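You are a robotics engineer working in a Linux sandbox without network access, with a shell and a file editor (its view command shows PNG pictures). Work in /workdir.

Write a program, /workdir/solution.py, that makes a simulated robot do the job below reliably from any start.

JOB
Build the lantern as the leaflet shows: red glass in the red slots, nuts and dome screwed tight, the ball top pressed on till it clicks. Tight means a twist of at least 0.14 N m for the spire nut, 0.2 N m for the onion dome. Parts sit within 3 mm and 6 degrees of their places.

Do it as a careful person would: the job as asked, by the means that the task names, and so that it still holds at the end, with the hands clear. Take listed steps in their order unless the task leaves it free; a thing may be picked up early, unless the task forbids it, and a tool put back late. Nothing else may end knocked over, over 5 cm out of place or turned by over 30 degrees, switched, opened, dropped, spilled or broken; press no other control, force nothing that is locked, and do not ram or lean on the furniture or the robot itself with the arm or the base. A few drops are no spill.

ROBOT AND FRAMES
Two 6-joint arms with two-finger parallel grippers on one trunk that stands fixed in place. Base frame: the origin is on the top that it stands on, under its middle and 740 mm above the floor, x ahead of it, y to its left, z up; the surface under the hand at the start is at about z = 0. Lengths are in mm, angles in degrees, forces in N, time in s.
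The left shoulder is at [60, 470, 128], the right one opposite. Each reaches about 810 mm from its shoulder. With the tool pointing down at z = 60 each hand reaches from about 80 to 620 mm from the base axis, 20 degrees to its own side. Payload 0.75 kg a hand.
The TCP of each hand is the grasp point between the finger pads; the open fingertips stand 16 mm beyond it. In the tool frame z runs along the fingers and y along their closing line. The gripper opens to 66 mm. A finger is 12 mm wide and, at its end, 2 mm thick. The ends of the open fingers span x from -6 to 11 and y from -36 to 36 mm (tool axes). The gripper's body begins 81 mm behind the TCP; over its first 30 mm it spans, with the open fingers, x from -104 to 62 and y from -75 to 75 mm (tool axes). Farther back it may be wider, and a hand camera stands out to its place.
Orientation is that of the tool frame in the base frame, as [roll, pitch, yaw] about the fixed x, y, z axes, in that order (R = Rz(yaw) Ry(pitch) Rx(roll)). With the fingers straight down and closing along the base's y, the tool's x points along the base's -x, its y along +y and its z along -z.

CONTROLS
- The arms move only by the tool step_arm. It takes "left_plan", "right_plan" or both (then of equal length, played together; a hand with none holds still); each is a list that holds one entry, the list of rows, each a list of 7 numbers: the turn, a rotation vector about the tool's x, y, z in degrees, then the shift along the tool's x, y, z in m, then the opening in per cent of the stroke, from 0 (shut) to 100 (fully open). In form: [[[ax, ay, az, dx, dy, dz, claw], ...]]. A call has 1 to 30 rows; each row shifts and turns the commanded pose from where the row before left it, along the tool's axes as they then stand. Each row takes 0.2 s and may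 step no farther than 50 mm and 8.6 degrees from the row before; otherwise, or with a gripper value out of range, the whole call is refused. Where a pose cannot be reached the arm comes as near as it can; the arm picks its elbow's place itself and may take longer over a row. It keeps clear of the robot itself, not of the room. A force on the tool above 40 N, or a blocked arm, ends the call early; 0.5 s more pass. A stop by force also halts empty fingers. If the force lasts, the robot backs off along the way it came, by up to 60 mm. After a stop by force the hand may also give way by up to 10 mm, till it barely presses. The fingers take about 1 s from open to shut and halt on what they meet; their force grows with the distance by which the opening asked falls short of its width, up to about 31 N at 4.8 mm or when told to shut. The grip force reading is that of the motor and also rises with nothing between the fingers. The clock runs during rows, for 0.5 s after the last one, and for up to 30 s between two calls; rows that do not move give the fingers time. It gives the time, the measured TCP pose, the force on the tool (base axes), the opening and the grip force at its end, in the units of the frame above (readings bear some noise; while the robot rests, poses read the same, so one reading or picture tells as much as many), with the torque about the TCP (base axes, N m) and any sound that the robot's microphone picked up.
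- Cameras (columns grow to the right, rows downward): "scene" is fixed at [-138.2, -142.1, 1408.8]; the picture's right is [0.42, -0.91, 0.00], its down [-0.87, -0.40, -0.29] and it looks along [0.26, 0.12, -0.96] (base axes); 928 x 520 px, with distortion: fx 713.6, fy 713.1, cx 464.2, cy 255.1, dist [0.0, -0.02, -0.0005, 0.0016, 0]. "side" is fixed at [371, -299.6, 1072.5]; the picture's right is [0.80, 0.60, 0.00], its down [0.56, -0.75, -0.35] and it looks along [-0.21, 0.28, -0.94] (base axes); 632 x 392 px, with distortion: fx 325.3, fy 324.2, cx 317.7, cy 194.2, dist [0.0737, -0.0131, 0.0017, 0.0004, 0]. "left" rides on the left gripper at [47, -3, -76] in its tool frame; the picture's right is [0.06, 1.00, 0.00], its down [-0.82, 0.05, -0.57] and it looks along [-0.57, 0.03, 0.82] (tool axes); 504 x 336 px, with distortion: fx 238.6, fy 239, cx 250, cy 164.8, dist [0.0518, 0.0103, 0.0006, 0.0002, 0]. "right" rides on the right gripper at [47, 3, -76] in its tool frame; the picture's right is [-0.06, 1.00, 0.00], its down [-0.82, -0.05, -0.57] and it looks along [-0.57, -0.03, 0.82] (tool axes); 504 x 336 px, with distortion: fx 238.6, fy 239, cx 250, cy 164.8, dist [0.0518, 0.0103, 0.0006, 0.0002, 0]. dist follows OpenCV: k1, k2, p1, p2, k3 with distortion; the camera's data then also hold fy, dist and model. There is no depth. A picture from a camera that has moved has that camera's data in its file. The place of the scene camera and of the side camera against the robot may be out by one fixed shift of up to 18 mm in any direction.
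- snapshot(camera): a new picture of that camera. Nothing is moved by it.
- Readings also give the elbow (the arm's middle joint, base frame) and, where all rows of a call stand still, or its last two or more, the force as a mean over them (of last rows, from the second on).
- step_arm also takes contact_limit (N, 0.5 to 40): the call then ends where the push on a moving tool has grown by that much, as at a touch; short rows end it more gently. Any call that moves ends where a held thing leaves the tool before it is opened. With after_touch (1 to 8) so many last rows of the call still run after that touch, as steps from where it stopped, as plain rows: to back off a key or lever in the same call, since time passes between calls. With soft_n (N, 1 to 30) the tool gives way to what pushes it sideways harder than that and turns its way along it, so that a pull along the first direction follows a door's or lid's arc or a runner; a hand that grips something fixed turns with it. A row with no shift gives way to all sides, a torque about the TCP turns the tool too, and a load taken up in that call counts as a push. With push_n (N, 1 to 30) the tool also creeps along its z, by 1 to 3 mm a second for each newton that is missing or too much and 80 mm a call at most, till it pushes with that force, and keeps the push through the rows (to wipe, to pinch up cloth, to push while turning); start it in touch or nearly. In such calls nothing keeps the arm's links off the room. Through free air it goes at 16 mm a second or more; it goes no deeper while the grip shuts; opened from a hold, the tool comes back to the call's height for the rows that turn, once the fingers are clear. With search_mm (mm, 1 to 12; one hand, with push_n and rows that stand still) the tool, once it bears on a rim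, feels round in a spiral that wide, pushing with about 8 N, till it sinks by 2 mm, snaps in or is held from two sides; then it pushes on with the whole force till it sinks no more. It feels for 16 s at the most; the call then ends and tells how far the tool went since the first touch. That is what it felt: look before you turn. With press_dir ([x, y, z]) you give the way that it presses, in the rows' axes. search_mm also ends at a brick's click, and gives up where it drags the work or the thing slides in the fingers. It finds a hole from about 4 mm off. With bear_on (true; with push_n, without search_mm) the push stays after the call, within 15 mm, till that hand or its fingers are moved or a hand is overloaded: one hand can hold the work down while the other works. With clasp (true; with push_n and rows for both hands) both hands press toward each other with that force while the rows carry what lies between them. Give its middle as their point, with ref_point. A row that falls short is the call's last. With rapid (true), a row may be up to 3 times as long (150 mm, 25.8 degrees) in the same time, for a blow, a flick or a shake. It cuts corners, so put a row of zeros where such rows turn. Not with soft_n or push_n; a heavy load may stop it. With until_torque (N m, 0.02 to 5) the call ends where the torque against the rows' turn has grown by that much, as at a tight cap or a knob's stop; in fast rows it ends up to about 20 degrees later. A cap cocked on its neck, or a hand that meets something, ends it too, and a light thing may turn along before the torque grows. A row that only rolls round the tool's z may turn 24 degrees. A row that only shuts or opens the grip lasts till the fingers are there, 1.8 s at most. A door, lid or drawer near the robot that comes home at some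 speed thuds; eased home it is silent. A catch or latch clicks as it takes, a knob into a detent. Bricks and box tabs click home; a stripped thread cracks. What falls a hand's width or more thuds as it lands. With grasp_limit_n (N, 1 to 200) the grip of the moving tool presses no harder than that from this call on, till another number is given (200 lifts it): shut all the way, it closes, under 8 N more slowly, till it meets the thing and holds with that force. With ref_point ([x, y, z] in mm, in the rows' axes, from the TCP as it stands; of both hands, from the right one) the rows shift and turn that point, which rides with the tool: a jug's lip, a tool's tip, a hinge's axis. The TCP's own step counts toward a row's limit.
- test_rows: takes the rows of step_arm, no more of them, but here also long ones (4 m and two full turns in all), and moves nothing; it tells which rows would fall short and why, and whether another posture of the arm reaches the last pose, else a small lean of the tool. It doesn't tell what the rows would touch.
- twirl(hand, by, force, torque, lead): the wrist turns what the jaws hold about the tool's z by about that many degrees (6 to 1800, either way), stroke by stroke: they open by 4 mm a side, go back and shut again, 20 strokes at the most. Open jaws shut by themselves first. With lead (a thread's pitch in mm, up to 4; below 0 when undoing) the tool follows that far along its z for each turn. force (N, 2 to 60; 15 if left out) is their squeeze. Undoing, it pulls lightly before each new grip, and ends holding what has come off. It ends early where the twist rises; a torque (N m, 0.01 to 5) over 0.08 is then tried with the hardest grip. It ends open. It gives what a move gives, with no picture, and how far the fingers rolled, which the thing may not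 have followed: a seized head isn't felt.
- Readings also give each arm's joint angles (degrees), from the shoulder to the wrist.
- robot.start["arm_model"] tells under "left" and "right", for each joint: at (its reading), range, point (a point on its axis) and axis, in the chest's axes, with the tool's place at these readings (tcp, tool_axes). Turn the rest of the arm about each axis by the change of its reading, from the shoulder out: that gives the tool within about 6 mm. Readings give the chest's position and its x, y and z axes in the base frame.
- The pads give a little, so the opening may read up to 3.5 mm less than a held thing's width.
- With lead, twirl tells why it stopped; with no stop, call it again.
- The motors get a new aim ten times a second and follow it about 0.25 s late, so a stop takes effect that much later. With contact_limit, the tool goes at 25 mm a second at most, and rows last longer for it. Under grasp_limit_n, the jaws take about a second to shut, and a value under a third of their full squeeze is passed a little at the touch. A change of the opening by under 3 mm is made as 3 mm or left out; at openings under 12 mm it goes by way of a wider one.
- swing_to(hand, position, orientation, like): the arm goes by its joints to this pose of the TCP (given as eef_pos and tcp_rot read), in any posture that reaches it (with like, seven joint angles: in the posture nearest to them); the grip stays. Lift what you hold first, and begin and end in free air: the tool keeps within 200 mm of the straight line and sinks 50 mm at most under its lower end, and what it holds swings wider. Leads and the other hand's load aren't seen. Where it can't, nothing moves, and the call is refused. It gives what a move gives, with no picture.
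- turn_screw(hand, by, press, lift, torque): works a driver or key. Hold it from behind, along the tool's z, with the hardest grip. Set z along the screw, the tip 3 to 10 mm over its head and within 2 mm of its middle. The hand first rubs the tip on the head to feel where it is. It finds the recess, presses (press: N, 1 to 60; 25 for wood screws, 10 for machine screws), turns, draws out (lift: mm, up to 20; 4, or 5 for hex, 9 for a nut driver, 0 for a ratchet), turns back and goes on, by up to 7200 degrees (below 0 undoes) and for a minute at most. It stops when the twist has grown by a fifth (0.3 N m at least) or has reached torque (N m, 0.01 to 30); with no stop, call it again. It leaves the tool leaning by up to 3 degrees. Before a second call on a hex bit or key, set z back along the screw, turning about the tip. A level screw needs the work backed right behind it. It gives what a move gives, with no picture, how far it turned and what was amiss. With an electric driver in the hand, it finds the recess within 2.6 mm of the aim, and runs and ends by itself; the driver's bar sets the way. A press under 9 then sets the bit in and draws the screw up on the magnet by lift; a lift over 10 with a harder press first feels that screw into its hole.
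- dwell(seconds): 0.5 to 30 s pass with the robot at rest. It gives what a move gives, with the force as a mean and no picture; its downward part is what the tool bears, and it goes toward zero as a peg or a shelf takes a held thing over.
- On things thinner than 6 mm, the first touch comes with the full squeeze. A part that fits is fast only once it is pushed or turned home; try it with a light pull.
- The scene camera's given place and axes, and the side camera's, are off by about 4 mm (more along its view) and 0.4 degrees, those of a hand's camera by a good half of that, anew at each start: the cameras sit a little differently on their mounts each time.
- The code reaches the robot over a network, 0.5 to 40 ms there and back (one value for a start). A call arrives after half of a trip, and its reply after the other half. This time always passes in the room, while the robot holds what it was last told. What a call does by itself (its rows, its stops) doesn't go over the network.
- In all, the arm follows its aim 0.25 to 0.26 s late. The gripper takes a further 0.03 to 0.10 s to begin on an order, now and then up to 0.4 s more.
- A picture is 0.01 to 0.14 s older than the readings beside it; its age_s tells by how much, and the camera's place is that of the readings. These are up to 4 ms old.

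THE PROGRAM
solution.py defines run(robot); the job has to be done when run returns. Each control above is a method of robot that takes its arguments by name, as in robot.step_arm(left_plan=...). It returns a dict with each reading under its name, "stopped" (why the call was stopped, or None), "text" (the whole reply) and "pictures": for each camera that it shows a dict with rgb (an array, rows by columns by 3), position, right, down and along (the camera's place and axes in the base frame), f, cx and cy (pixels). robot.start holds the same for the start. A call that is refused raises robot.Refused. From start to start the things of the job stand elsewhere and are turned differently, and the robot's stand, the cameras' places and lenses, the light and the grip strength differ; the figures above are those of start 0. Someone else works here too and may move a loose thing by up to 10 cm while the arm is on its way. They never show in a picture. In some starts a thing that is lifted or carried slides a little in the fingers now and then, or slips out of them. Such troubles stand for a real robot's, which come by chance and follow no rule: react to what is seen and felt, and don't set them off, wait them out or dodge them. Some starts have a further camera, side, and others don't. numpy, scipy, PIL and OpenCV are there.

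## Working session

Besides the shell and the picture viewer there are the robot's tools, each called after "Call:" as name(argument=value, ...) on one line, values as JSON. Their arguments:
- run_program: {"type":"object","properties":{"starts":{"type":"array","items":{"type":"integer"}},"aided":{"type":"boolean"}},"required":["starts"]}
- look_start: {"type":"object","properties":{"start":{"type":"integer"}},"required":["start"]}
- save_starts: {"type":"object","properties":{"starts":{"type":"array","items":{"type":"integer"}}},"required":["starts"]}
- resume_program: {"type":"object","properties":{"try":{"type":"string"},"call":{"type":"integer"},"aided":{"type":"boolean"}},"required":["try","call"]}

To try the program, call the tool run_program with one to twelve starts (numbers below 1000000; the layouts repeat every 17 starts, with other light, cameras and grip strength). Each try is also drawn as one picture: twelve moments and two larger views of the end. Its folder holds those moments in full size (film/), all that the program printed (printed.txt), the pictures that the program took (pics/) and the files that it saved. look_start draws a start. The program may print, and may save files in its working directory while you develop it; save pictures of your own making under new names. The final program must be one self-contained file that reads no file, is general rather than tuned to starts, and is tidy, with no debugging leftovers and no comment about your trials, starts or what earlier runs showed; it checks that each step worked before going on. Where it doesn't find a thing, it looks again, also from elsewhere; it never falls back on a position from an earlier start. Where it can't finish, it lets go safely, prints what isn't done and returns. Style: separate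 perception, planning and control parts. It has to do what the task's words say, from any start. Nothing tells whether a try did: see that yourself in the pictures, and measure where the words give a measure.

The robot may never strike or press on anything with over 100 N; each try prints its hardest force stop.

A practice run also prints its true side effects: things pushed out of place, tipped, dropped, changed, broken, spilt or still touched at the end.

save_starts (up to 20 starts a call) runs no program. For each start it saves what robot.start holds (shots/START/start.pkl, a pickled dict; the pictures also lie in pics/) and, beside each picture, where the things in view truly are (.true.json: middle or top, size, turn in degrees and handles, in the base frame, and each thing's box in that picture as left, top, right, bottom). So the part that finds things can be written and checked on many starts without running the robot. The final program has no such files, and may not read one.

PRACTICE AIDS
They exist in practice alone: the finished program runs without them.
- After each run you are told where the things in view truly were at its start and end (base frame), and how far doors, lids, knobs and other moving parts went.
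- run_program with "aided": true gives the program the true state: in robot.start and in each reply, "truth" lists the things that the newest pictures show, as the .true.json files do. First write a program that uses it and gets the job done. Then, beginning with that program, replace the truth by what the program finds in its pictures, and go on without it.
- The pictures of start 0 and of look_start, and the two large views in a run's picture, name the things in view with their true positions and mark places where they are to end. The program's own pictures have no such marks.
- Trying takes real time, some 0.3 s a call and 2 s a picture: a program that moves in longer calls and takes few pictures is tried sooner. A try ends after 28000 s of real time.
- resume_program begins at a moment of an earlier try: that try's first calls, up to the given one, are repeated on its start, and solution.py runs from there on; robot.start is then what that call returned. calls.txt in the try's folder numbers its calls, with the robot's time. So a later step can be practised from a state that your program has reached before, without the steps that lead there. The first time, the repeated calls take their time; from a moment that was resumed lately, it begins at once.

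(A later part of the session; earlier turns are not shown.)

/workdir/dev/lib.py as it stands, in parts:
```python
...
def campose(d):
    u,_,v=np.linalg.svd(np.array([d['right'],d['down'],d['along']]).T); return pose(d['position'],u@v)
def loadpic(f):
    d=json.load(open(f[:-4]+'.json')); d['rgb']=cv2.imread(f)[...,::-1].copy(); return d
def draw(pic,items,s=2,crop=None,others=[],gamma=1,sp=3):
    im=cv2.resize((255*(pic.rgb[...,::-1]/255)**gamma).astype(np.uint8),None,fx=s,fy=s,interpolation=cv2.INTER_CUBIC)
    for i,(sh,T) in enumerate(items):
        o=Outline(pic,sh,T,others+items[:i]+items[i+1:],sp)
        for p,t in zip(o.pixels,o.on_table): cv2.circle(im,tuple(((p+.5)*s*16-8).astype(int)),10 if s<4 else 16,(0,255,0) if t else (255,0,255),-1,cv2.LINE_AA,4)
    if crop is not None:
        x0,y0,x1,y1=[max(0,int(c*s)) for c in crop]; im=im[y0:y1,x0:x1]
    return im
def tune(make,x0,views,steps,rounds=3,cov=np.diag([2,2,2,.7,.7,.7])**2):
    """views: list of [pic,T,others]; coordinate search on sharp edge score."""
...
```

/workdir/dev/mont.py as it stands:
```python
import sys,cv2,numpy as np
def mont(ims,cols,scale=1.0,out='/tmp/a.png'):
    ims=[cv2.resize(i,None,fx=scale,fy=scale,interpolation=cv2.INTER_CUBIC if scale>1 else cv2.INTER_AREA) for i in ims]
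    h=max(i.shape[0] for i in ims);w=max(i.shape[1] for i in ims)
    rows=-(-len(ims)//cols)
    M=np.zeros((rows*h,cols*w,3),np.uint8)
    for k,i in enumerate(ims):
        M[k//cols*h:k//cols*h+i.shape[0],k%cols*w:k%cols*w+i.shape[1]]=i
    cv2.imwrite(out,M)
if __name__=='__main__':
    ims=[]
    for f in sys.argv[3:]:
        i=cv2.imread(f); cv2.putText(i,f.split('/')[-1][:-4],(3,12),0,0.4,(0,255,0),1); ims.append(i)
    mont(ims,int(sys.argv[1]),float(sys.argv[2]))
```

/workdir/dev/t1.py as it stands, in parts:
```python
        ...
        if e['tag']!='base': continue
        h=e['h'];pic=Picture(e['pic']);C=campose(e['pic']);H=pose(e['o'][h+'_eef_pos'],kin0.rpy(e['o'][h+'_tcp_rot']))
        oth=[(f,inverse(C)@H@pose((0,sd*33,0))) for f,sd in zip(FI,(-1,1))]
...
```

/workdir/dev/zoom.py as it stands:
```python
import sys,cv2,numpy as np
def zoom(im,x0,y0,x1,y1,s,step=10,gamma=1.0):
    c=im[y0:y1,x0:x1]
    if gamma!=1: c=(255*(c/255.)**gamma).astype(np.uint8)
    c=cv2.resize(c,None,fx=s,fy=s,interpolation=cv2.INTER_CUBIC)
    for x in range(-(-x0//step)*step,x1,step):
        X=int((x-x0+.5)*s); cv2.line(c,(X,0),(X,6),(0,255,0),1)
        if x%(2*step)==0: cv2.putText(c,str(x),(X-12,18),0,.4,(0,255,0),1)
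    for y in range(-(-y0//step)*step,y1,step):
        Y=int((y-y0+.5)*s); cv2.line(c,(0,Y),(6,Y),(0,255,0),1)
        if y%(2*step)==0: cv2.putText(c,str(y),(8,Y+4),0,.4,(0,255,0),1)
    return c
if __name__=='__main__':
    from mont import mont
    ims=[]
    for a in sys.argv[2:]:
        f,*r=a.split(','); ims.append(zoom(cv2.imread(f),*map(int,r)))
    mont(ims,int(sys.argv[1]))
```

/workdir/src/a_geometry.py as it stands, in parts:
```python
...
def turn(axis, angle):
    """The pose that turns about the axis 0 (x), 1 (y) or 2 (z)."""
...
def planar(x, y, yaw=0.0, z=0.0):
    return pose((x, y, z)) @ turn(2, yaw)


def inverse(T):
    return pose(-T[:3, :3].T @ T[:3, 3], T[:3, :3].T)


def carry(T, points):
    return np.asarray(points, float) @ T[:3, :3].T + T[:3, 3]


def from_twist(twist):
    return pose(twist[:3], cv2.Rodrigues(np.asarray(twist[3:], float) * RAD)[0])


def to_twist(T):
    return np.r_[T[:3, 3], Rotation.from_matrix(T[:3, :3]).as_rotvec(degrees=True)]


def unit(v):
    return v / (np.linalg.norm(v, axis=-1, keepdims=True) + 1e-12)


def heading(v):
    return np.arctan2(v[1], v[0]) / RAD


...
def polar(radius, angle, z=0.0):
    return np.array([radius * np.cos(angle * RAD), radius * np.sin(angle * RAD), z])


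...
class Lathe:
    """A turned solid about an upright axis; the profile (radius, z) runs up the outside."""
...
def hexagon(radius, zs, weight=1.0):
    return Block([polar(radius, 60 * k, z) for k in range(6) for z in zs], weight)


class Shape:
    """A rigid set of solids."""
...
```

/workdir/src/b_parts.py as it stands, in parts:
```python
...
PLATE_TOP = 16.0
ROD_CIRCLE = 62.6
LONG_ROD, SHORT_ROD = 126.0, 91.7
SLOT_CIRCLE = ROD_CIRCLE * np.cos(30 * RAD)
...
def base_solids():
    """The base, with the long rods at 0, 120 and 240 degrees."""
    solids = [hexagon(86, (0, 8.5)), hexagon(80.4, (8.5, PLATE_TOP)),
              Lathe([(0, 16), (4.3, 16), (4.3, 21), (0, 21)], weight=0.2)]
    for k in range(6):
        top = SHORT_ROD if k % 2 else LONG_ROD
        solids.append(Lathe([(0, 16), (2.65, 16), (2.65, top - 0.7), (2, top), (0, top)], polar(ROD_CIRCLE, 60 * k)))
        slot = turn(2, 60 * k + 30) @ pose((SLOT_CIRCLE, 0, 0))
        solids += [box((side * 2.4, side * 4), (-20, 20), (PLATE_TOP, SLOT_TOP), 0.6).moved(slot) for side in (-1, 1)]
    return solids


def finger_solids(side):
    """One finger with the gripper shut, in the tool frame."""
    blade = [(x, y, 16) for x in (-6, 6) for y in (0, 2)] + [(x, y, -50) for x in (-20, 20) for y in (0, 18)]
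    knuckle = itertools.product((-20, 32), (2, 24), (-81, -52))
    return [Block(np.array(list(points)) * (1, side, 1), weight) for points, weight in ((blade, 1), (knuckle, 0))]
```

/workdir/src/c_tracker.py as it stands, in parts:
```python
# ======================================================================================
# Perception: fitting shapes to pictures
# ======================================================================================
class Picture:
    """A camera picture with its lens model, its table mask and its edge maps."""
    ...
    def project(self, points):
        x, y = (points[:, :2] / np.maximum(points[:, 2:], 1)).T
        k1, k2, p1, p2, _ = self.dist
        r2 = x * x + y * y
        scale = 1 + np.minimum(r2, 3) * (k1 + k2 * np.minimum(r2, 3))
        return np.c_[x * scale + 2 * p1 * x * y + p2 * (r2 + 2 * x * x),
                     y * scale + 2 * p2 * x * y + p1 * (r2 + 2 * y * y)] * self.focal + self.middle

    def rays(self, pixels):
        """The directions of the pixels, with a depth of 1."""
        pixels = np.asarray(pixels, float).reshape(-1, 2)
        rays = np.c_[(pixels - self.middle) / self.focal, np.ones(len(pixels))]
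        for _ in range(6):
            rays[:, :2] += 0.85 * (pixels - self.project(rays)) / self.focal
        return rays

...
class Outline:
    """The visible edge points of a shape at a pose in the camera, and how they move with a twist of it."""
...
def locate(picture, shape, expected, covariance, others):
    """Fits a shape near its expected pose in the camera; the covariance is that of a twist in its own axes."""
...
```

```bash
cd /workdir/src; python3 - <<'EOF'
s=open('b_parts.py').read()
s=s.replace("ROD_CIRCLE = 62.6","ROD_CIRCLE = 62.25").replace("hexagon(86, (0, 8.5)), hexagon(80.4,","hexagon(85.6, (0, 8.5)), hexagon(80,").replace("126.0, 91.7","125.6, 91.4")
open('b_parts.py','w').write(s)
EOF
cat > b2_kinematics.py <<'EOF'
EOF
rm b2_kinematics.py; cat > d_world.py <<'EOF'

# ======================================================================================
# Perception: the estimate of the arms' errors and of where the things are
# ======================================================================================

class Kinematics:
    """One arm. Its joints: heading, upper arm and forearm from upright, forearm roll, wrist bend, hand roll."""

    def __init__(self, start, side):
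        model = start["arm_model"][side]
        shoulder, elbow, wrist = np.array(model["point"], float)[[1, 3, 5]]
        self.shoulder = shoulder + start["chest position"]
        self.upper, self.fore = np.linalg.norm(elbow - shoulder), np.linalg.norm(wrist - elbow)
        self.hand = np.linalg.norm(model["tcp"] - wrist)

    def frames(self, q):
        """The poses of the elbow, the wrist and the tool."""
        elbow = pose(self.shoulder) @ turn(2, q[0]) @ turn(1, q[1]) @ pose((0, 0, self.upper)) @ turn(1, q[2])
        wrist = elbow @ pose((0, 0, self.fore)) @ turn(2, q[3]) @ turn(1, q[4])
        return elbow, wrist, wrist @ turn(2, q[5]) @ pose((0, 0, self.hand))

    def forward(self, q):
        return self.frames(q)[2]

    def joints(self, T):
        """The joints for a tool pose, elbow up; None where it is out of reach."""
        d = T[:3, 3] - self.hand * T[:3, 2] - self.shoulder
        length, a, b = np.linalg.norm(d), self.upper, self.fore
        if not abs(a - b) + 1 < length < a + b:
            return None
        slope = np.arctan2(np.hypot(d[0], d[1]), d[2]) / RAD
        upper = slope - np.arccos((a * a + length ** 2 - b * b) / (2 * a * length)) / RAD
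        fore = slope + np.arccos((b * b + length ** 2 - a * a) / (2 * b * length)) / RAD
        M = (turn(2, heading(d)) @ turn(1, fore))[:3, :3].T @ T[:3, :3]
        return np.array([heading(d), upper, fore - upper, heading(M[:2, 2]),
                         np.arccos(np.clip(M[2, 2], -1, 1)) / RAD, heading((-M[2, 0], M[2, 1]))])

    @staticmethod
    def sag(q):
        """Numbers that grow with the weight on the shoulder, the elbow and the wrist."""
        upper, fore, hand = np.sin(np.cumsum(q[[1, 2, 4]]) * RAD)
        return np.array([0.7 * upper + 0.4 * fore + 0.1 * hand, 0.4 * fore + 0.1 * hand, 0.1 * hand])


class Thing:
    """A part, or a hand's camera. Its pose in its parent (a Thing, a Hand or None) is rest @ twist."""

    def __init__(self, kind, solids, index):
        self.kind, self.index = kind, index
        self.shape = Shape(solids) if solids else None
        self.parent, self.rest = None, np.eye(4)


class Hand:
    """What is known of one hand: its readings, and where its errors lie in the state."""

    ERRORS = (0.6, 0.8, 0.8, 1.2, 1.5, 3.0, 0.4, 0.5, 1.5)

    def __init__(self, start, side, index):
        self.side, self.index = side, index
        self.kinematics = Kinematics(start, side)
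        self.camera = None
        self.read(start)

    def read(self, reply):
        rotation = Rotation.from_euler("xyz", reply[self.side + "_tcp_rot"], degrees=True).as_matrix()
        self.reading = pose(reply[self.side + "_eef_pos"], rotation)
        self.q = self.kinematics.joints(self.reading)
        self.width = reply[self.side + "_gripper_width"]


class View:
    """A hand's picture, with the joints and the opening at which it was taken."""

    def __init__(self, hand, data):
        self.hand, self.q, self.width = hand, hand.q.copy(), hand.width
        self.picture = Picture(data)


class World:
    """A Kalman filter over the joints' errors, the cameras' mounts and the poses of the things."""

    VIEW_NOISE = np.array([0.2, 0.2, 0.3, 0.07, 0.07, 0.07])

    def __init__(self, start):
        self.x, self.P = np.zeros(0), np.zeros((0, 0))
        self.things, self.hands = [], {}
        for side in ("left", "right"):
            hand = self.hands[side] = Hand(start, side, self.grow(Hand.ERRORS))
            data = start["pictures"][side]
            axes = Rotation.from_matrix(np.array([data["right"], data["down"], data["along"]]).T).as_matrix()
            hand.camera = Thing("camera", None, self.grow([2, 2, 2, 0.25, 0.25, 0.25]))
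            hand.camera.parent, hand.camera.rest = hand, inverse(hand.reading) @ pose(data["position"], axes)

    def grow(self, sigmas):
        n = len(self.x)
        self.x = np.r_[self.x, np.zeros(len(sigmas))]
        self.P = np.pad(self.P, (0, len(sigmas)))
        self.P[n:, n:] = np.diag(np.square(sigmas))
        return np.arange(n, len(self.x))

    def add(self, kind, solids, T, sigmas, parent=None):
        thing = Thing(kind, solids, self.grow(np.zeros(6)))
        self.things.append(thing)
        self.put(thing, parent, T, sigmas)
        return thing

    def put(self, thing, parent, rest, sigmas):
        """Gives a thing a new parent and pose in it, and forgets what was known of its old one."""
        thing.parent, thing.rest = parent, rest
        self.x[thing.index] = self.P[thing.index] = self.P[:, thing.index] = 0
        self.loosen(thing, sigmas)

    def loosen(self, thing, sigmas):
        """Allows for a thing having moved by about this twist."""
        sigmas = np.asarray(sigmas, float)
        self.P[np.ix_(thing.index, thing.index)] += np.diag(sigmas ** 2) if sigmas.ndim == 1 else sigmas

    def joint_errors(self, hand, q, x=None):
        errors = (self.x if x is None else x)[hand.index]
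        sag = errors[6:] * hand.kinematics.sag(q)
        return errors[:6] + (0, sag[0], sag[1], 0, sag[2], 0)

    def pose(self, node, view=None, x=None):
        """The true pose of a thing or a tool, now or at the time of a view."""
        x = self.x if x is None else x
        if node is None:
            return np.eye(4)
        if isinstance(node, Hand):
            q = view.q if view and view.hand is node else node.q
            return node.kinematics.forward(q + self.joint_errors(node, q, x))
        return self.pose(node.parent, view, x) @ node.rest @ from_twist(x[node.index])

    def relative(self, thing, frame, view=None, x=None):
        return inverse(self.pose(frame, view, x)) @ self.pose(thing, view, x)

    def slopes(self, thing, frame, view=None):
        """How a thing's pose in a frame twists with the state."""
        back = inverse(self.relative(thing, frame, view))
        H = np.zeros((6, len(self.x)))
        for node in lineage(thing) ^ lineage(frame):
            for i in node.index:
                x = self.x.copy()
                x[i] += 0.01
                H[:, i] = to_twist(back @ self.relative(thing, frame, view, x)) / 0.01
        return H

    def spread(self, thing, frame, point=(0, 0, 0)):
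        """The standard error of a point of a thing as seen from a frame, in mm."""
        H = self.slopes(thing, frame)
        H = H[:3] + np.cross(H[3:].T * RAD, point).T
        return np.sqrt(np.linalg.eigvalsh(H @ self.P @ H.T).max())

    def in_view(self, view, without=()):
        """Pairs of shape and pose in the camera, for the fingers and all things."""
        back = inverse(self.pose(view.hand.camera, view))
        tool = back @ self.pose(view.hand, view)
        pairs = [(shape, tool @ pose((0, side * view.width / 2, 0))) for side, shape in FINGERS.items()]
        return pairs + [(t.shape, back @ self.pose(t, view)) for t in self.things if t not in without]

    def fit(self, view, thing):
        H = self.slopes(thing, view.hand.camera, view)
        return locate(view.picture, thing.shape, self.relative(thing, view.hand.camera, view),
                      H @ self.P @ H.T + np.diag(self.VIEW_NOISE ** 2), self.in_view(view, [thing]))

    def absorb(self, view, thing, fit):
        """Updates the state with a fit."""
        H = self.slopes(thing, view.hand.camera, view)
        noise = np.diag(self.VIEW_NOISE ** 2)
        prior = H @ self.P @ H.T + noise + 1e-4 * np.eye(6)
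        stiffness = np.linalg.inv(prior)
        gain = self.P @ H.T @ stiffness
        self.x = self.x + gain @ to_twist(inverse(self.relative(thing, view.hand.camera, view)) @ fit.T)
        self.P = self.P - gain @ (prior - np.linalg.inv(stiffness + fit.information)) @ gain.T
        self.P = (self.P + self.P.T) / 2


def lineage(node):
    return set() if node is None else {node} | lineage(getattr(node, "parent", None))

EOF
cat >> b_parts.py <<'EOF'

FINGERS = {side: Shape(finger_solids(side)) for side in (-1, 1)}

EOF
cd ../dev; cat >> lib.py <<'EOF'
def mkview(W,e):
    h=W.hands[e['h']]; h.read(e['o']); return View(h,e['pic'])
def calib(s,run='004'):
    st=pickle.load(open(f'/workdir/shots/{s}/start.pkl','rb')); W=World(st)
    L=pickle.load(open(f'/workdir/runs/{run}_start{s}/log.pkl','rb'))
    t=[t for t in json.load(open(f'/workdir/shots/{s}/pics/000_scene.true.json'))['things'] if 'base' in t['name']][0]
    B=W.add('base',base_solids(),planar(*t['centre'][:2],t['yaw']+60),[3,3,.5,0.05,0.05,2]); V=[]
    for e in L:
        if e['kind']=='pic' and e['h'] in W.hands:
            v=mkview(W,e); V.append(v)
            if e['tag']=='base':
                f=W.fit(v,B); W.absorb(v,B,f); v.cost=f.cost
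    return W,V
EOF
cat > t4.py <<'EOF'
from lib import *
out={}
for s in (0,2,4):
    W,V=calib(s); print(np.array([getattr(v,'cost',0) for v in V]).round(0)); print(W.x[:30], W.pose(W.things[0])[:3,3]); out[s]=(W,V)
    for v in V: v.picture.edge_maps={}
pickle.dump(out,open('/tmp/cal.pkl','wb'))
EOF
time python3 t4.py; P=../runs/003_start0/pics; Q=../runs/002_start0/pics; python3 zoom.py 3 $P/010_left.png,15,40,95,120,7 $P/035_right.png,325,40,405,120,7 $Q/014_right.png,50,45,130,125,7 $P/032_right.png,176,20,256,100,7  $P/035_right.png,160,150,220,210,9 $P/037_right.png,230,155,290,215,9; cp /tmp/a.png /tmp/b.png;  python3 zoom.py 3 $Q/014_right.png,235,185,335,285,6 $P/030_right.png,165,245,255,335,6 $P/014_left.png,25,65,110,140,7 $P/035_right.png,325,205,410,290,7  $P/020_left.png,20,90,70,150,9 $Q/022_left.png,190,40,300,150,5
```

```text
[0. 0. 0. 1. 2. 1. 2. 3. 1. 1. 1. 1. 1. 2. 1. 1. 1. 1. 1. 0. 0. 0. 0. 0. 2. 0. 1. 1. 1. 1. 5. 1. 1. 3. 1. 1. 6. 2. 1. 1. 2. 0.]
[-0.3   0.32  0.09  1.   -0.15  2.24 -0.11 -0.04 -1.19  0.59 -2.6   0.37 -0.16  0.15  0.1   0.07  0.26 -0.09 -0.24 -0.02  3.11 -0.07 -0.1  -0.6   1.97 -1.69  0.9  -0.    0.01  0.  ] [316.94  14.92  -0.13]
[0. 0. 0. 2. 1. 3. 3. 6. 3. 1. 1. 1. 5. 1. 2. 1. 1. 3. 1. 1. 1. 0. 0. 0. 9. 9. 8. 3. 3. 2. 6. 3. 2. 0. 0. 5. 1. 2. 1. 1. 0. 1.]
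[ 0.46 -0.75  0.38 -1.24  0.67 -2.66  0.11  0.11  0.51  2.24 -1.3  -4.42 -0.56 -0.06 -0.11 -0.06 -0.37  0.42  0.49  0.44  4.78  0.13  0.15 -0.28  0.86 -1.84 -2.46  0.12  0.2   0.19] [262.38 -18.09   0.46]
[ 0.  0.  0.  1.  1.  2.  1.  3.  5.  1.  1.  1.  0.  1.  2.  0.  1.  2.  2.  3.  2.  0.  0.  0.  3. 10.  2.  6.  3.  7.  2.  3.  2.  2.  2.  0.  2. 10.  0.  1.  1.  1.]
[-0.51 -0.7   0.27 -0.17 -2.24 -1.79  0.09  0.07  0.6   1.82 -0.62 -1.01 -0.27 -0.18 -0.19 -0.58 -0.3   0.07 -0.04  0.75 -1.05  0.03  0.1  -0.17 -0.79 -1.37  1.9   0.06 -0.01  0.  ] [289.29 -32.54   0.61]
real	0m19.707s
user	0m20.381s
sys	0m3.661s
```

View /tmp/b.png

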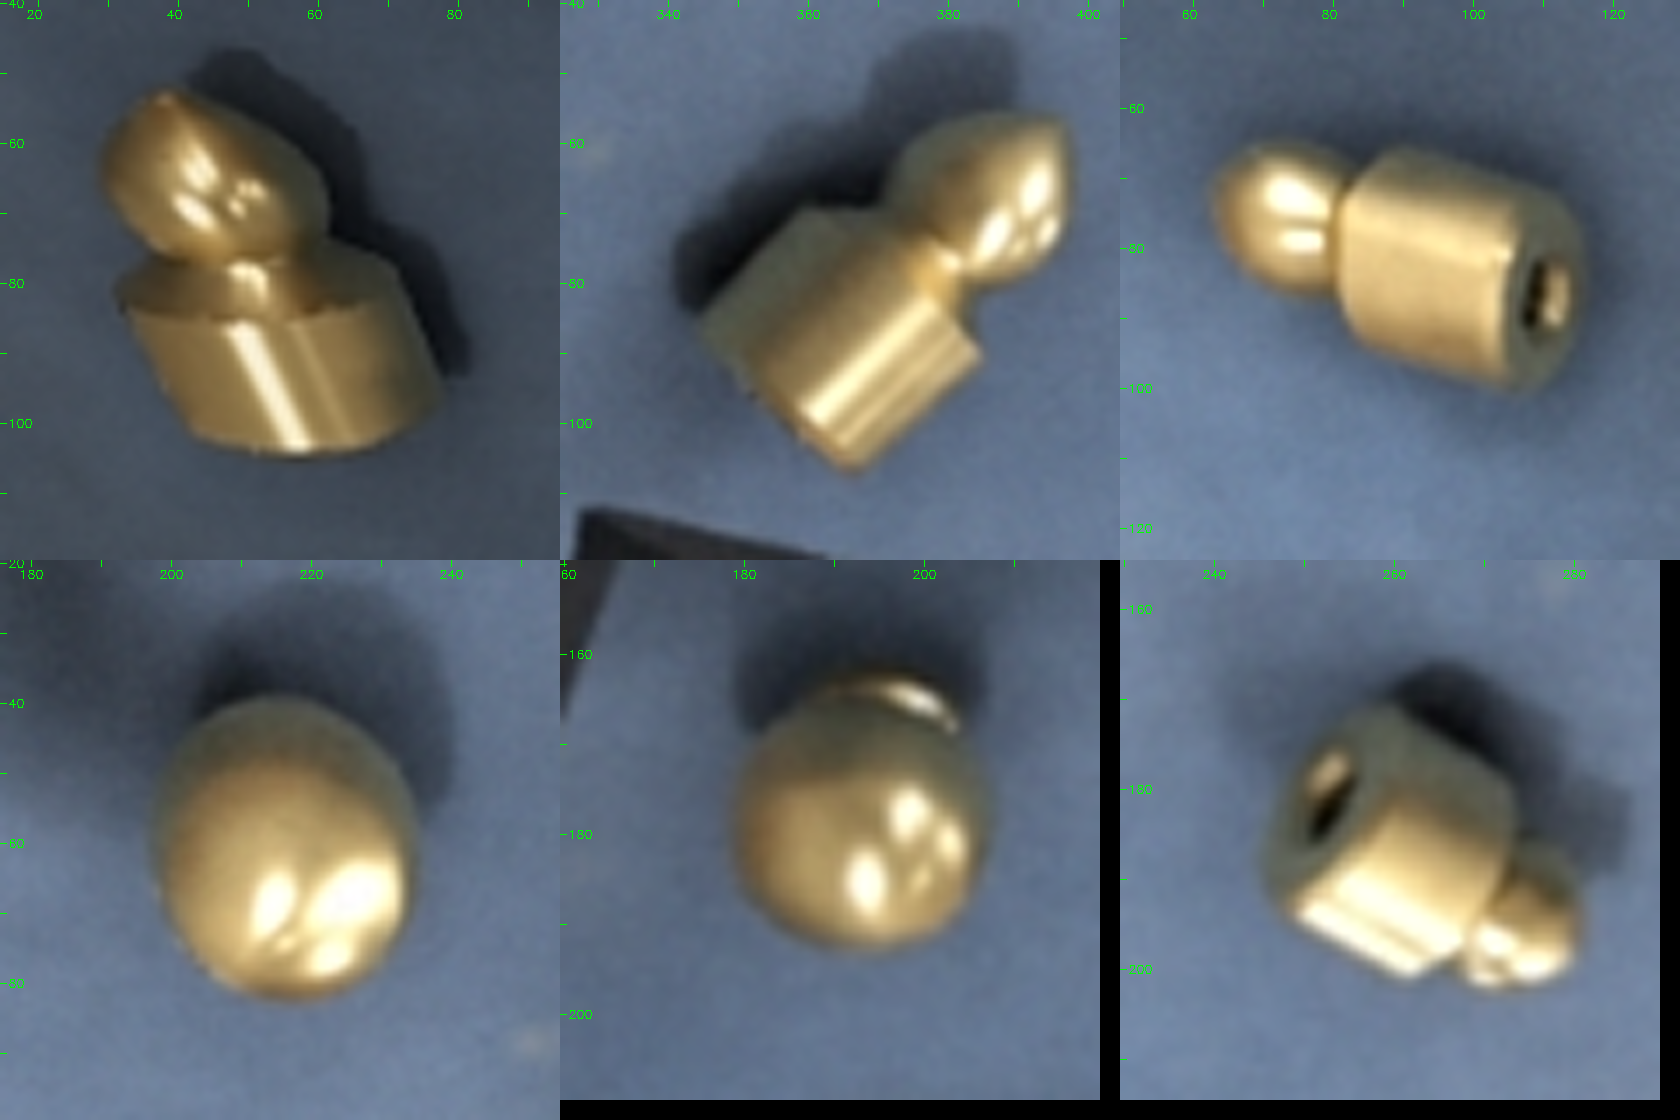

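View /tmp/a.png

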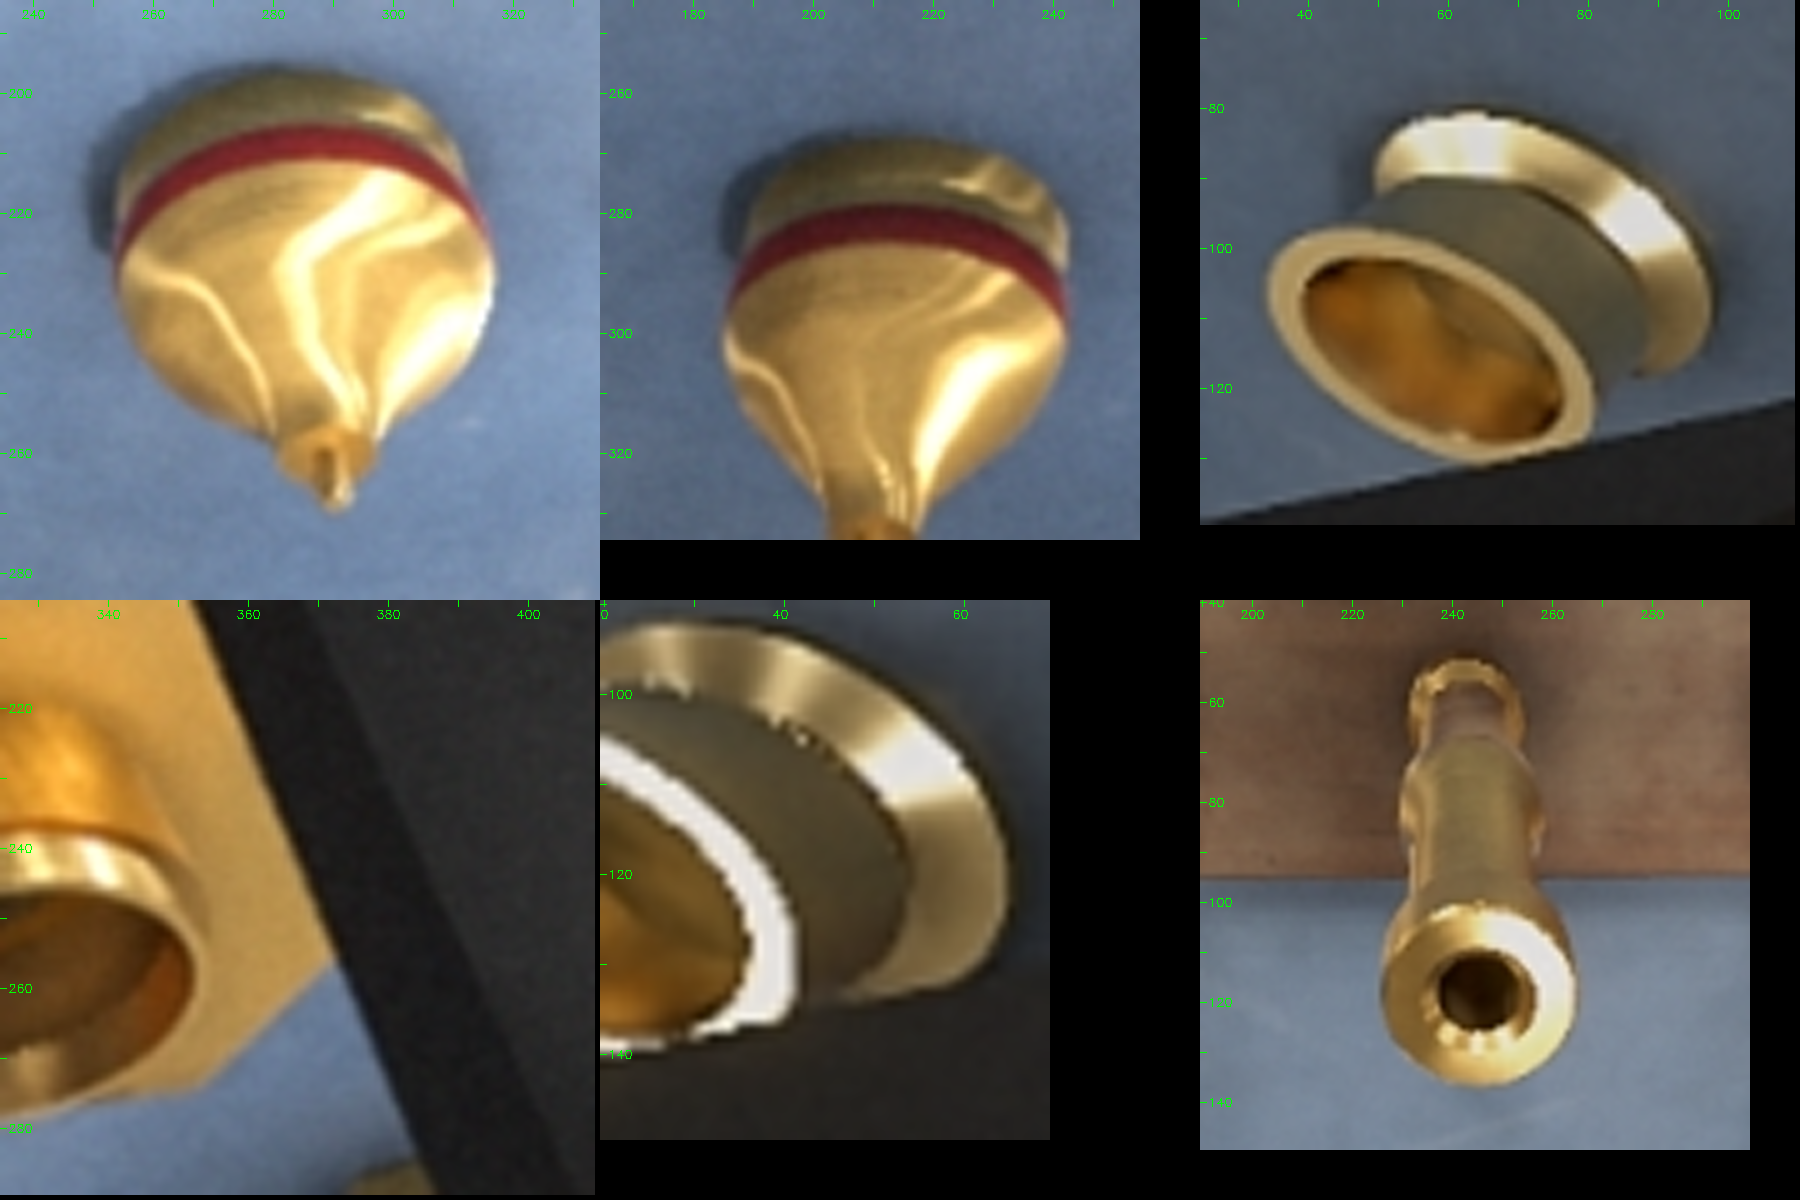

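```bash
cd /workdir/src; python3 - <<'EOF'
s=open('d_world.py').read()
s=s.replace('''        self.hand, self.q, self.width = hand, hand.q.copy(), hand.width
        self.picture = Picture(data)
''','''        self.hand, self.width = hand, hand.width
        self.q = hand.kinematics.joints(camera_pose(data) @ inverse(hand.camera.rest))
        self.picture = Picture(data)


def camera_pose(data):
    return pose(data["position"], Rotation.from_matrix(np.array([data["right"], data["down"], data["along"]]).T).as_matrix())
''')
s=s.replace('''            data = start["pictures"][side]
            axes = Rotation.from_matrix(np.array([data["right"], data["down"], data["along"]]).T).as_matrix()
''','''            axes = Rotation.from_matrix(np.array(start["arm_model"][side]["tool_axes"]).T).as_matrix()
''').replace("inverse(hand.reading) @ pose(data[\"position\"], axes)","inverse(pose(hand.reading[:3, 3], axes)) @ camera_pose(start[\"pictures\"][side])")
s=s.replace("hand.camera.parent, hand.camera.rest = hand, ","hand.camera.parent = hand\n            hand.camera.rest = ")
open('d_world.py','w').write(s)
EOF
cd ../dev; cat > t5.py <<'EOF'
from lib import *
W,V=calib(0); V={f'4_{i}':v for i,v in enumerate(V)}
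for r in (2,3):
    for f in sorted(glob.glob(f'../runs/00{r}_start0/pics/*_[lr]*.png')):
        h=W.hands[f.split('_')[-1][:-4]]; h.width=66; d=loadpic(f)
        if '000_' not in f: V[f'{r}_{f.split("/")[-1][:3]}']=View(h,d)
def ground(k,uv,z):
    v=V[k]; C=W.pose(v.hand.camera,v); d=C[:3,:3]@v.picture.rays(uv)[0]; return C[:3,3]+d*(z-C[2,3])/d[2]
B=W.things[0]
for k,v in V.items():
    if k[0]!='4':
        f=W.fit(v,B)
        if f and f.count>300: print(k,'%.2f %.0f'%(f.match,f.cost),end='; '); 
        if f and f.count>300 and f.match>.55 and f.cost<20: W.absorb(v,B,f)
print()
for k,a,b in(('3_010',(53,89),(45,65)),('3_035',(364,87),(385,68)),('2_014',(97,83),(73,76))):
    p,q=ground(k,a,9),ground(k,b,9); print(p,heading(q-p),np.linalg.norm(q-p))
def tri(obs):
    A=0;b=0
    for k,uv in obs:
        v=V[k]; C=W.pose(v.hand.camera,v); d=unit(C[:3,:3]@v.picture.rays(uv)[0]); M=np.eye(3)-np.outer(d,d); A=A+M; b=b+M@C[:3,3]
    return np.linalg.solve(A,b)
print('ball',tri([('3_032',(216,61)),('3_035',(193,178.5))]))
print('dome shoulder',tri([('2_014',(289,259)),('2_004',(251.5,219))]),tri([('2_014',(290.5,267.5)),('3_014',(314.5,304))]))
for v in V.values(): v.picture.edge_maps={}
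pickle.dump((W,V),open('/tmp/w0.pkl','wb'))
ims=[]
for k in ('2_014','2_022','4_0','4_22'):
    v=V[k]; ims.append(draw(v.picture,W.in_view(v)[:2],2,gamma=.7))
mont(ims,2,.8)
EOF
python3 t5.py
```

```text
2_009 0.65 1; 2_020 0.66 6; 2_022 0.72 9; 2_026 0.68 13; 3_014 0.63 3; 3_016 0.69 2; 3_018 0.68 2; 3_020 0.63 1; 3_032 0.64 0; 
[435.03 -10.03   9.  ] 168.09994360003748 14.559936122109624
[ 144.13 -257.18    9.  ] 167.47591639909655 13.18968637576242
[ 296.39 -430.5     9.  ] -113.00177164018865 13.635592844241913
ball [ 246.25 -321.76   11.89]
dome shoulder [ 446.19 -312.26   45.85] [ 445.65 -312.91   54.77]
```

```bash
cd /workdir/dev; cat > t6.py <<'EOF'
from lib import *
W,V=pickle.load(open('/tmp/w0.pkl','rb'))
def lying(x,y,yaw,r,mid): return planar(x,y,yaw,r)@turn(1,90)@pose((0,0,-mid))
M={}
M['nut']=(lambda r,h,rn,zn,ra,za,rb,zb,zt: [Lathe([(0,0),(3.5,0),(r,0),(r,h),(rn,zn),(ra-1,za-2.5),(ra,za),(rb,zb),(.5,zt),(0,zt)])],dict(r=8.5,h=14,rn=3.7,zn=17,ra=6.5,za=21.5,rb=4.8,zb=26,zt=31),[lying(435,-10,168,8.5,7),lying(144,-257,167.5,8.5,7),lying(296.4,-430.5,-113,8.5,7)])
M['ball']=(lambda r,zc,rf,hf: [Lathe([(0,0),(rf,0),(rf,hf)]+[(r*np.cos(a*RAD),zc+r*np.sin(a*RAD)) for a in range(-45,91,15)])],dict(r=9,zc=12,rf=7,hf=3),[planar(246.2,-321.8)])
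M['dome']=(lambda r0,h0,r1,z1,r2,z2,r3,r4,r5,rs,zs,rp,zp: [Lathe([(0,0),(r0,0),(r0,h0),(r1,z1),(r2,z2),(r3,z2+(zs-z2)*.25),(r4,z2+(zs-z2)*.5),(r5,z2+(zs-z2)*.75),(rs,zs),(rp,zs),(rp,zp),(0,zp)])],dict(r0=25,h0=10,r1=25.5,z1=15,r2=25.5,z2=21,r3=22,r4=15,r5=8.5,rs=5.5,zs=46,rp=2,zp=55),[planar(446,-312.5)])
M['socket']=(lambda rf,hf,r,hc,h,ri: [Lathe([(0,0),(rf,0),(rf,hf),(r,hc),(r,h),(ri,h),(ri,10)])],dict(rf=18,hf=2,r=14,hc=6,h=28,ri=11.5),[planar(166,47)])
M['candle']=(lambda r,h: [Lathe([(0,0),(r,0),(r,h),(0,h)])],dict(r=11,h=50),[planar(419,-112)])
M['roof']=(lambda R,t,rc,zc,rt,h,ri,hc,hr: [hexagon(R,(0,t)),Lathe([(0,t),(rc,t),(rc,zc),(rt,h),(ri,h),(ri,0)])]+[Lathe([(hr+.01,t-.01),(hr+.01,t),(hr,t),(hr,0)],polar(hc,120*k)) for k in range(3)],dict(R=80,t=3,rc=22,zc=25,rt=20.5,h=28,ri=19,hc=62,hr=3.5),[planar(272,-191,-112+60)])
M['column']=(lambda rf,hf,r,rb,zb,wb,rc,hc,h,ri,rr: [Lathe([(0,0),(rf,0),(rf,hf),(r,hf+2),(r,zb-wb),(rb,zb),(r,zb+wb),(r,h-hc-2),(rc,h-hc),(rc,h),(ri,h),(rr,h-1.5),(rr,h-10)])],dict(rf=8,hf=4,r=6,rb=7.5,zb=48,wb=6,rc=8,hc=6,h=96,ri=4.8,rr=3.4),[planar(184-17*k,370-47*k,0,12) for k in range(6)])
ims=[]
for name in sys.argv[1:]:
    mk,x,Ts=M[name]; W.things=W.things[:1]
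    th=[W.add(name,mk(**x),T,[2,2,2,6,6,6] if name=='nut' else [2,2,.3,.1,.1,2]) for T in Ts]
    for it in range(2):
        VS=[]
        for t in th:
            t.shape=Shape(mk(**x)); W.loosen(t,[1,1,1,2,2,2] if name=='nut' else [1,1,0,0,0,0])
            c=[]
            for k,v in V.items():
                T=W.relative(t,v.hand.camera,v); d=np.linalg.norm(carry(T,t.shape.centre))
                if d<330 and len(Outline(v.picture,t.shape,T,W.in_view(v,[t])).local)>25: c.append((d,k))
            for d,k in sorted(c)[:max(3,9//len(th))]:
                f=W.fit(V[k],t)
                if f and f.match>.35: W.absorb(V[k],t,f); VS.append((t,V[k],d))
        VV=[[v.picture,W.relative(t,v.hand.camera,v),W.in_view(v,[t]),np.diag([.15,.15,.15,.1,.1,.1])**2] for t,v,d in VS]
        x=tune(lambda **k:Shape(mk(**k)),x,VV,{k:(1.0 if k[0] in 'zhw' else .6)/(1+it) for k in x},2)
    print(name,[W.pose(t)[:3,3] for t in th],[W.pose(t)[2,:3] for t in th if name=='nut'])
    for i in np.argsort([d for _,_,d in VS])[:3]:
        p,T,o,_=VV[i]; sh=Shape(mk(**x)); c=p.project(carry(T,sh.centre)[None])[0]; r=sh.radius*238/carry(T,sh.centre)[2]*.9
        ims.append(cv2.resize(draw(p,[(sh,T)],max(2,int(190/r)),(c[0]-r,c[1]-r,c[0]+r,c[1]+r),o),(380,380)))
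mont(ims,3 if len(ims)<10 else 6,1 if len(ims)<10 else .85,'/tmp/%s.png'%sys.argv[1])
EOF
export OMP_NUM_THREADS=1 OPENBLAS_NUM_THREADS=1; (python3 t6.py nut ball dome socket | cut -c1-220 | awk 'NR%5==4||NR%5==0' > /tmp/o1 &  python3 t6.py candle roof column | cut -c1-260 | awk 'NR%5==4||NR%5==0' > /tmp/o2; wait); cat /tmp/o1 /tmp/o2
```

```text
{'r': 9.01, 'h': 12.17, 'rn': 3.37, 'zn': 16.03, 'ra': 6.89, 'za': 21.98, 'rb': 4.78, 'zb': 25.28, 'zt': 29.64} 0.465
nut [array([439.23, -11.17,   6.92]), array([ 150.73, -257.26,    6.62]), array([ 299.46, -423.34,    9.03])] [array([-0.96,  0.04,  0.29]), array([-1.  ,  0.02, -0.04]), array([-1.  ,  0.01,  0.02])]
{'r': 9.89, 'zc': 9.6, 'rf': 7.25, 'hf': 3.71} 0.706
ball [array([ 245.53, -321.97,    0.48])] []
{'r0': 26.46, 'h0': 8.89, 'r1': 25.88, 'z1': 14.74, 'r2': 25.03, 'z2': 21.38, 'r3': 22.33, 'r4': 14.1, 'r5': 8.3, 'rs': 5.64, 'zs': 46.24, 'rp': 2.21, 'zp': 52.83} 0.436
dome [array([ 447.28, -310.45,   -0.09])] []
{'rf': 18.04, 'hf': 1.5, 'r': 13.59, 'hc': 6.13, 'h': 27.65, 'ri': 10.84} 0.645
socket [array([165.11,  47.69,   0.61])] []
{'r': 10.8, 'h': 47.43} 0.879
candle [array([ 419.35, -111.54,   -0.85])] []
{'R': 80.38, 't': 4.07, 'rc': 23.05, 'zc': 24.93, 'rt': 20.75, 'h': 29.98, 'ri': 20.54, 'hc': 62.3, 'hr': 3.71} 0.767
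roof [array([ 272.03, -191.26,    0.98])] []
{'rf': 7.95, 'hf': 5.39, 'r': 6.08, 'rb': 8.2, 'zb': 49.38, 'wb': 6.73, 'rc': 7.92, 'hc': 7.84, 'h': 95.6, 'ri': 4.36, 'rr': 3.06} 0.478
column [array([183.94, 370.67,  11.8 ]), array([166.57, 323.31,  11.88]), array([150.13, 277.32,  12.02]), array([132.66, 229.58,  12.15]), array([115.53, 182.  ,  12.2 ]), array([ 98.33, 134.29,  11.97])] []
```

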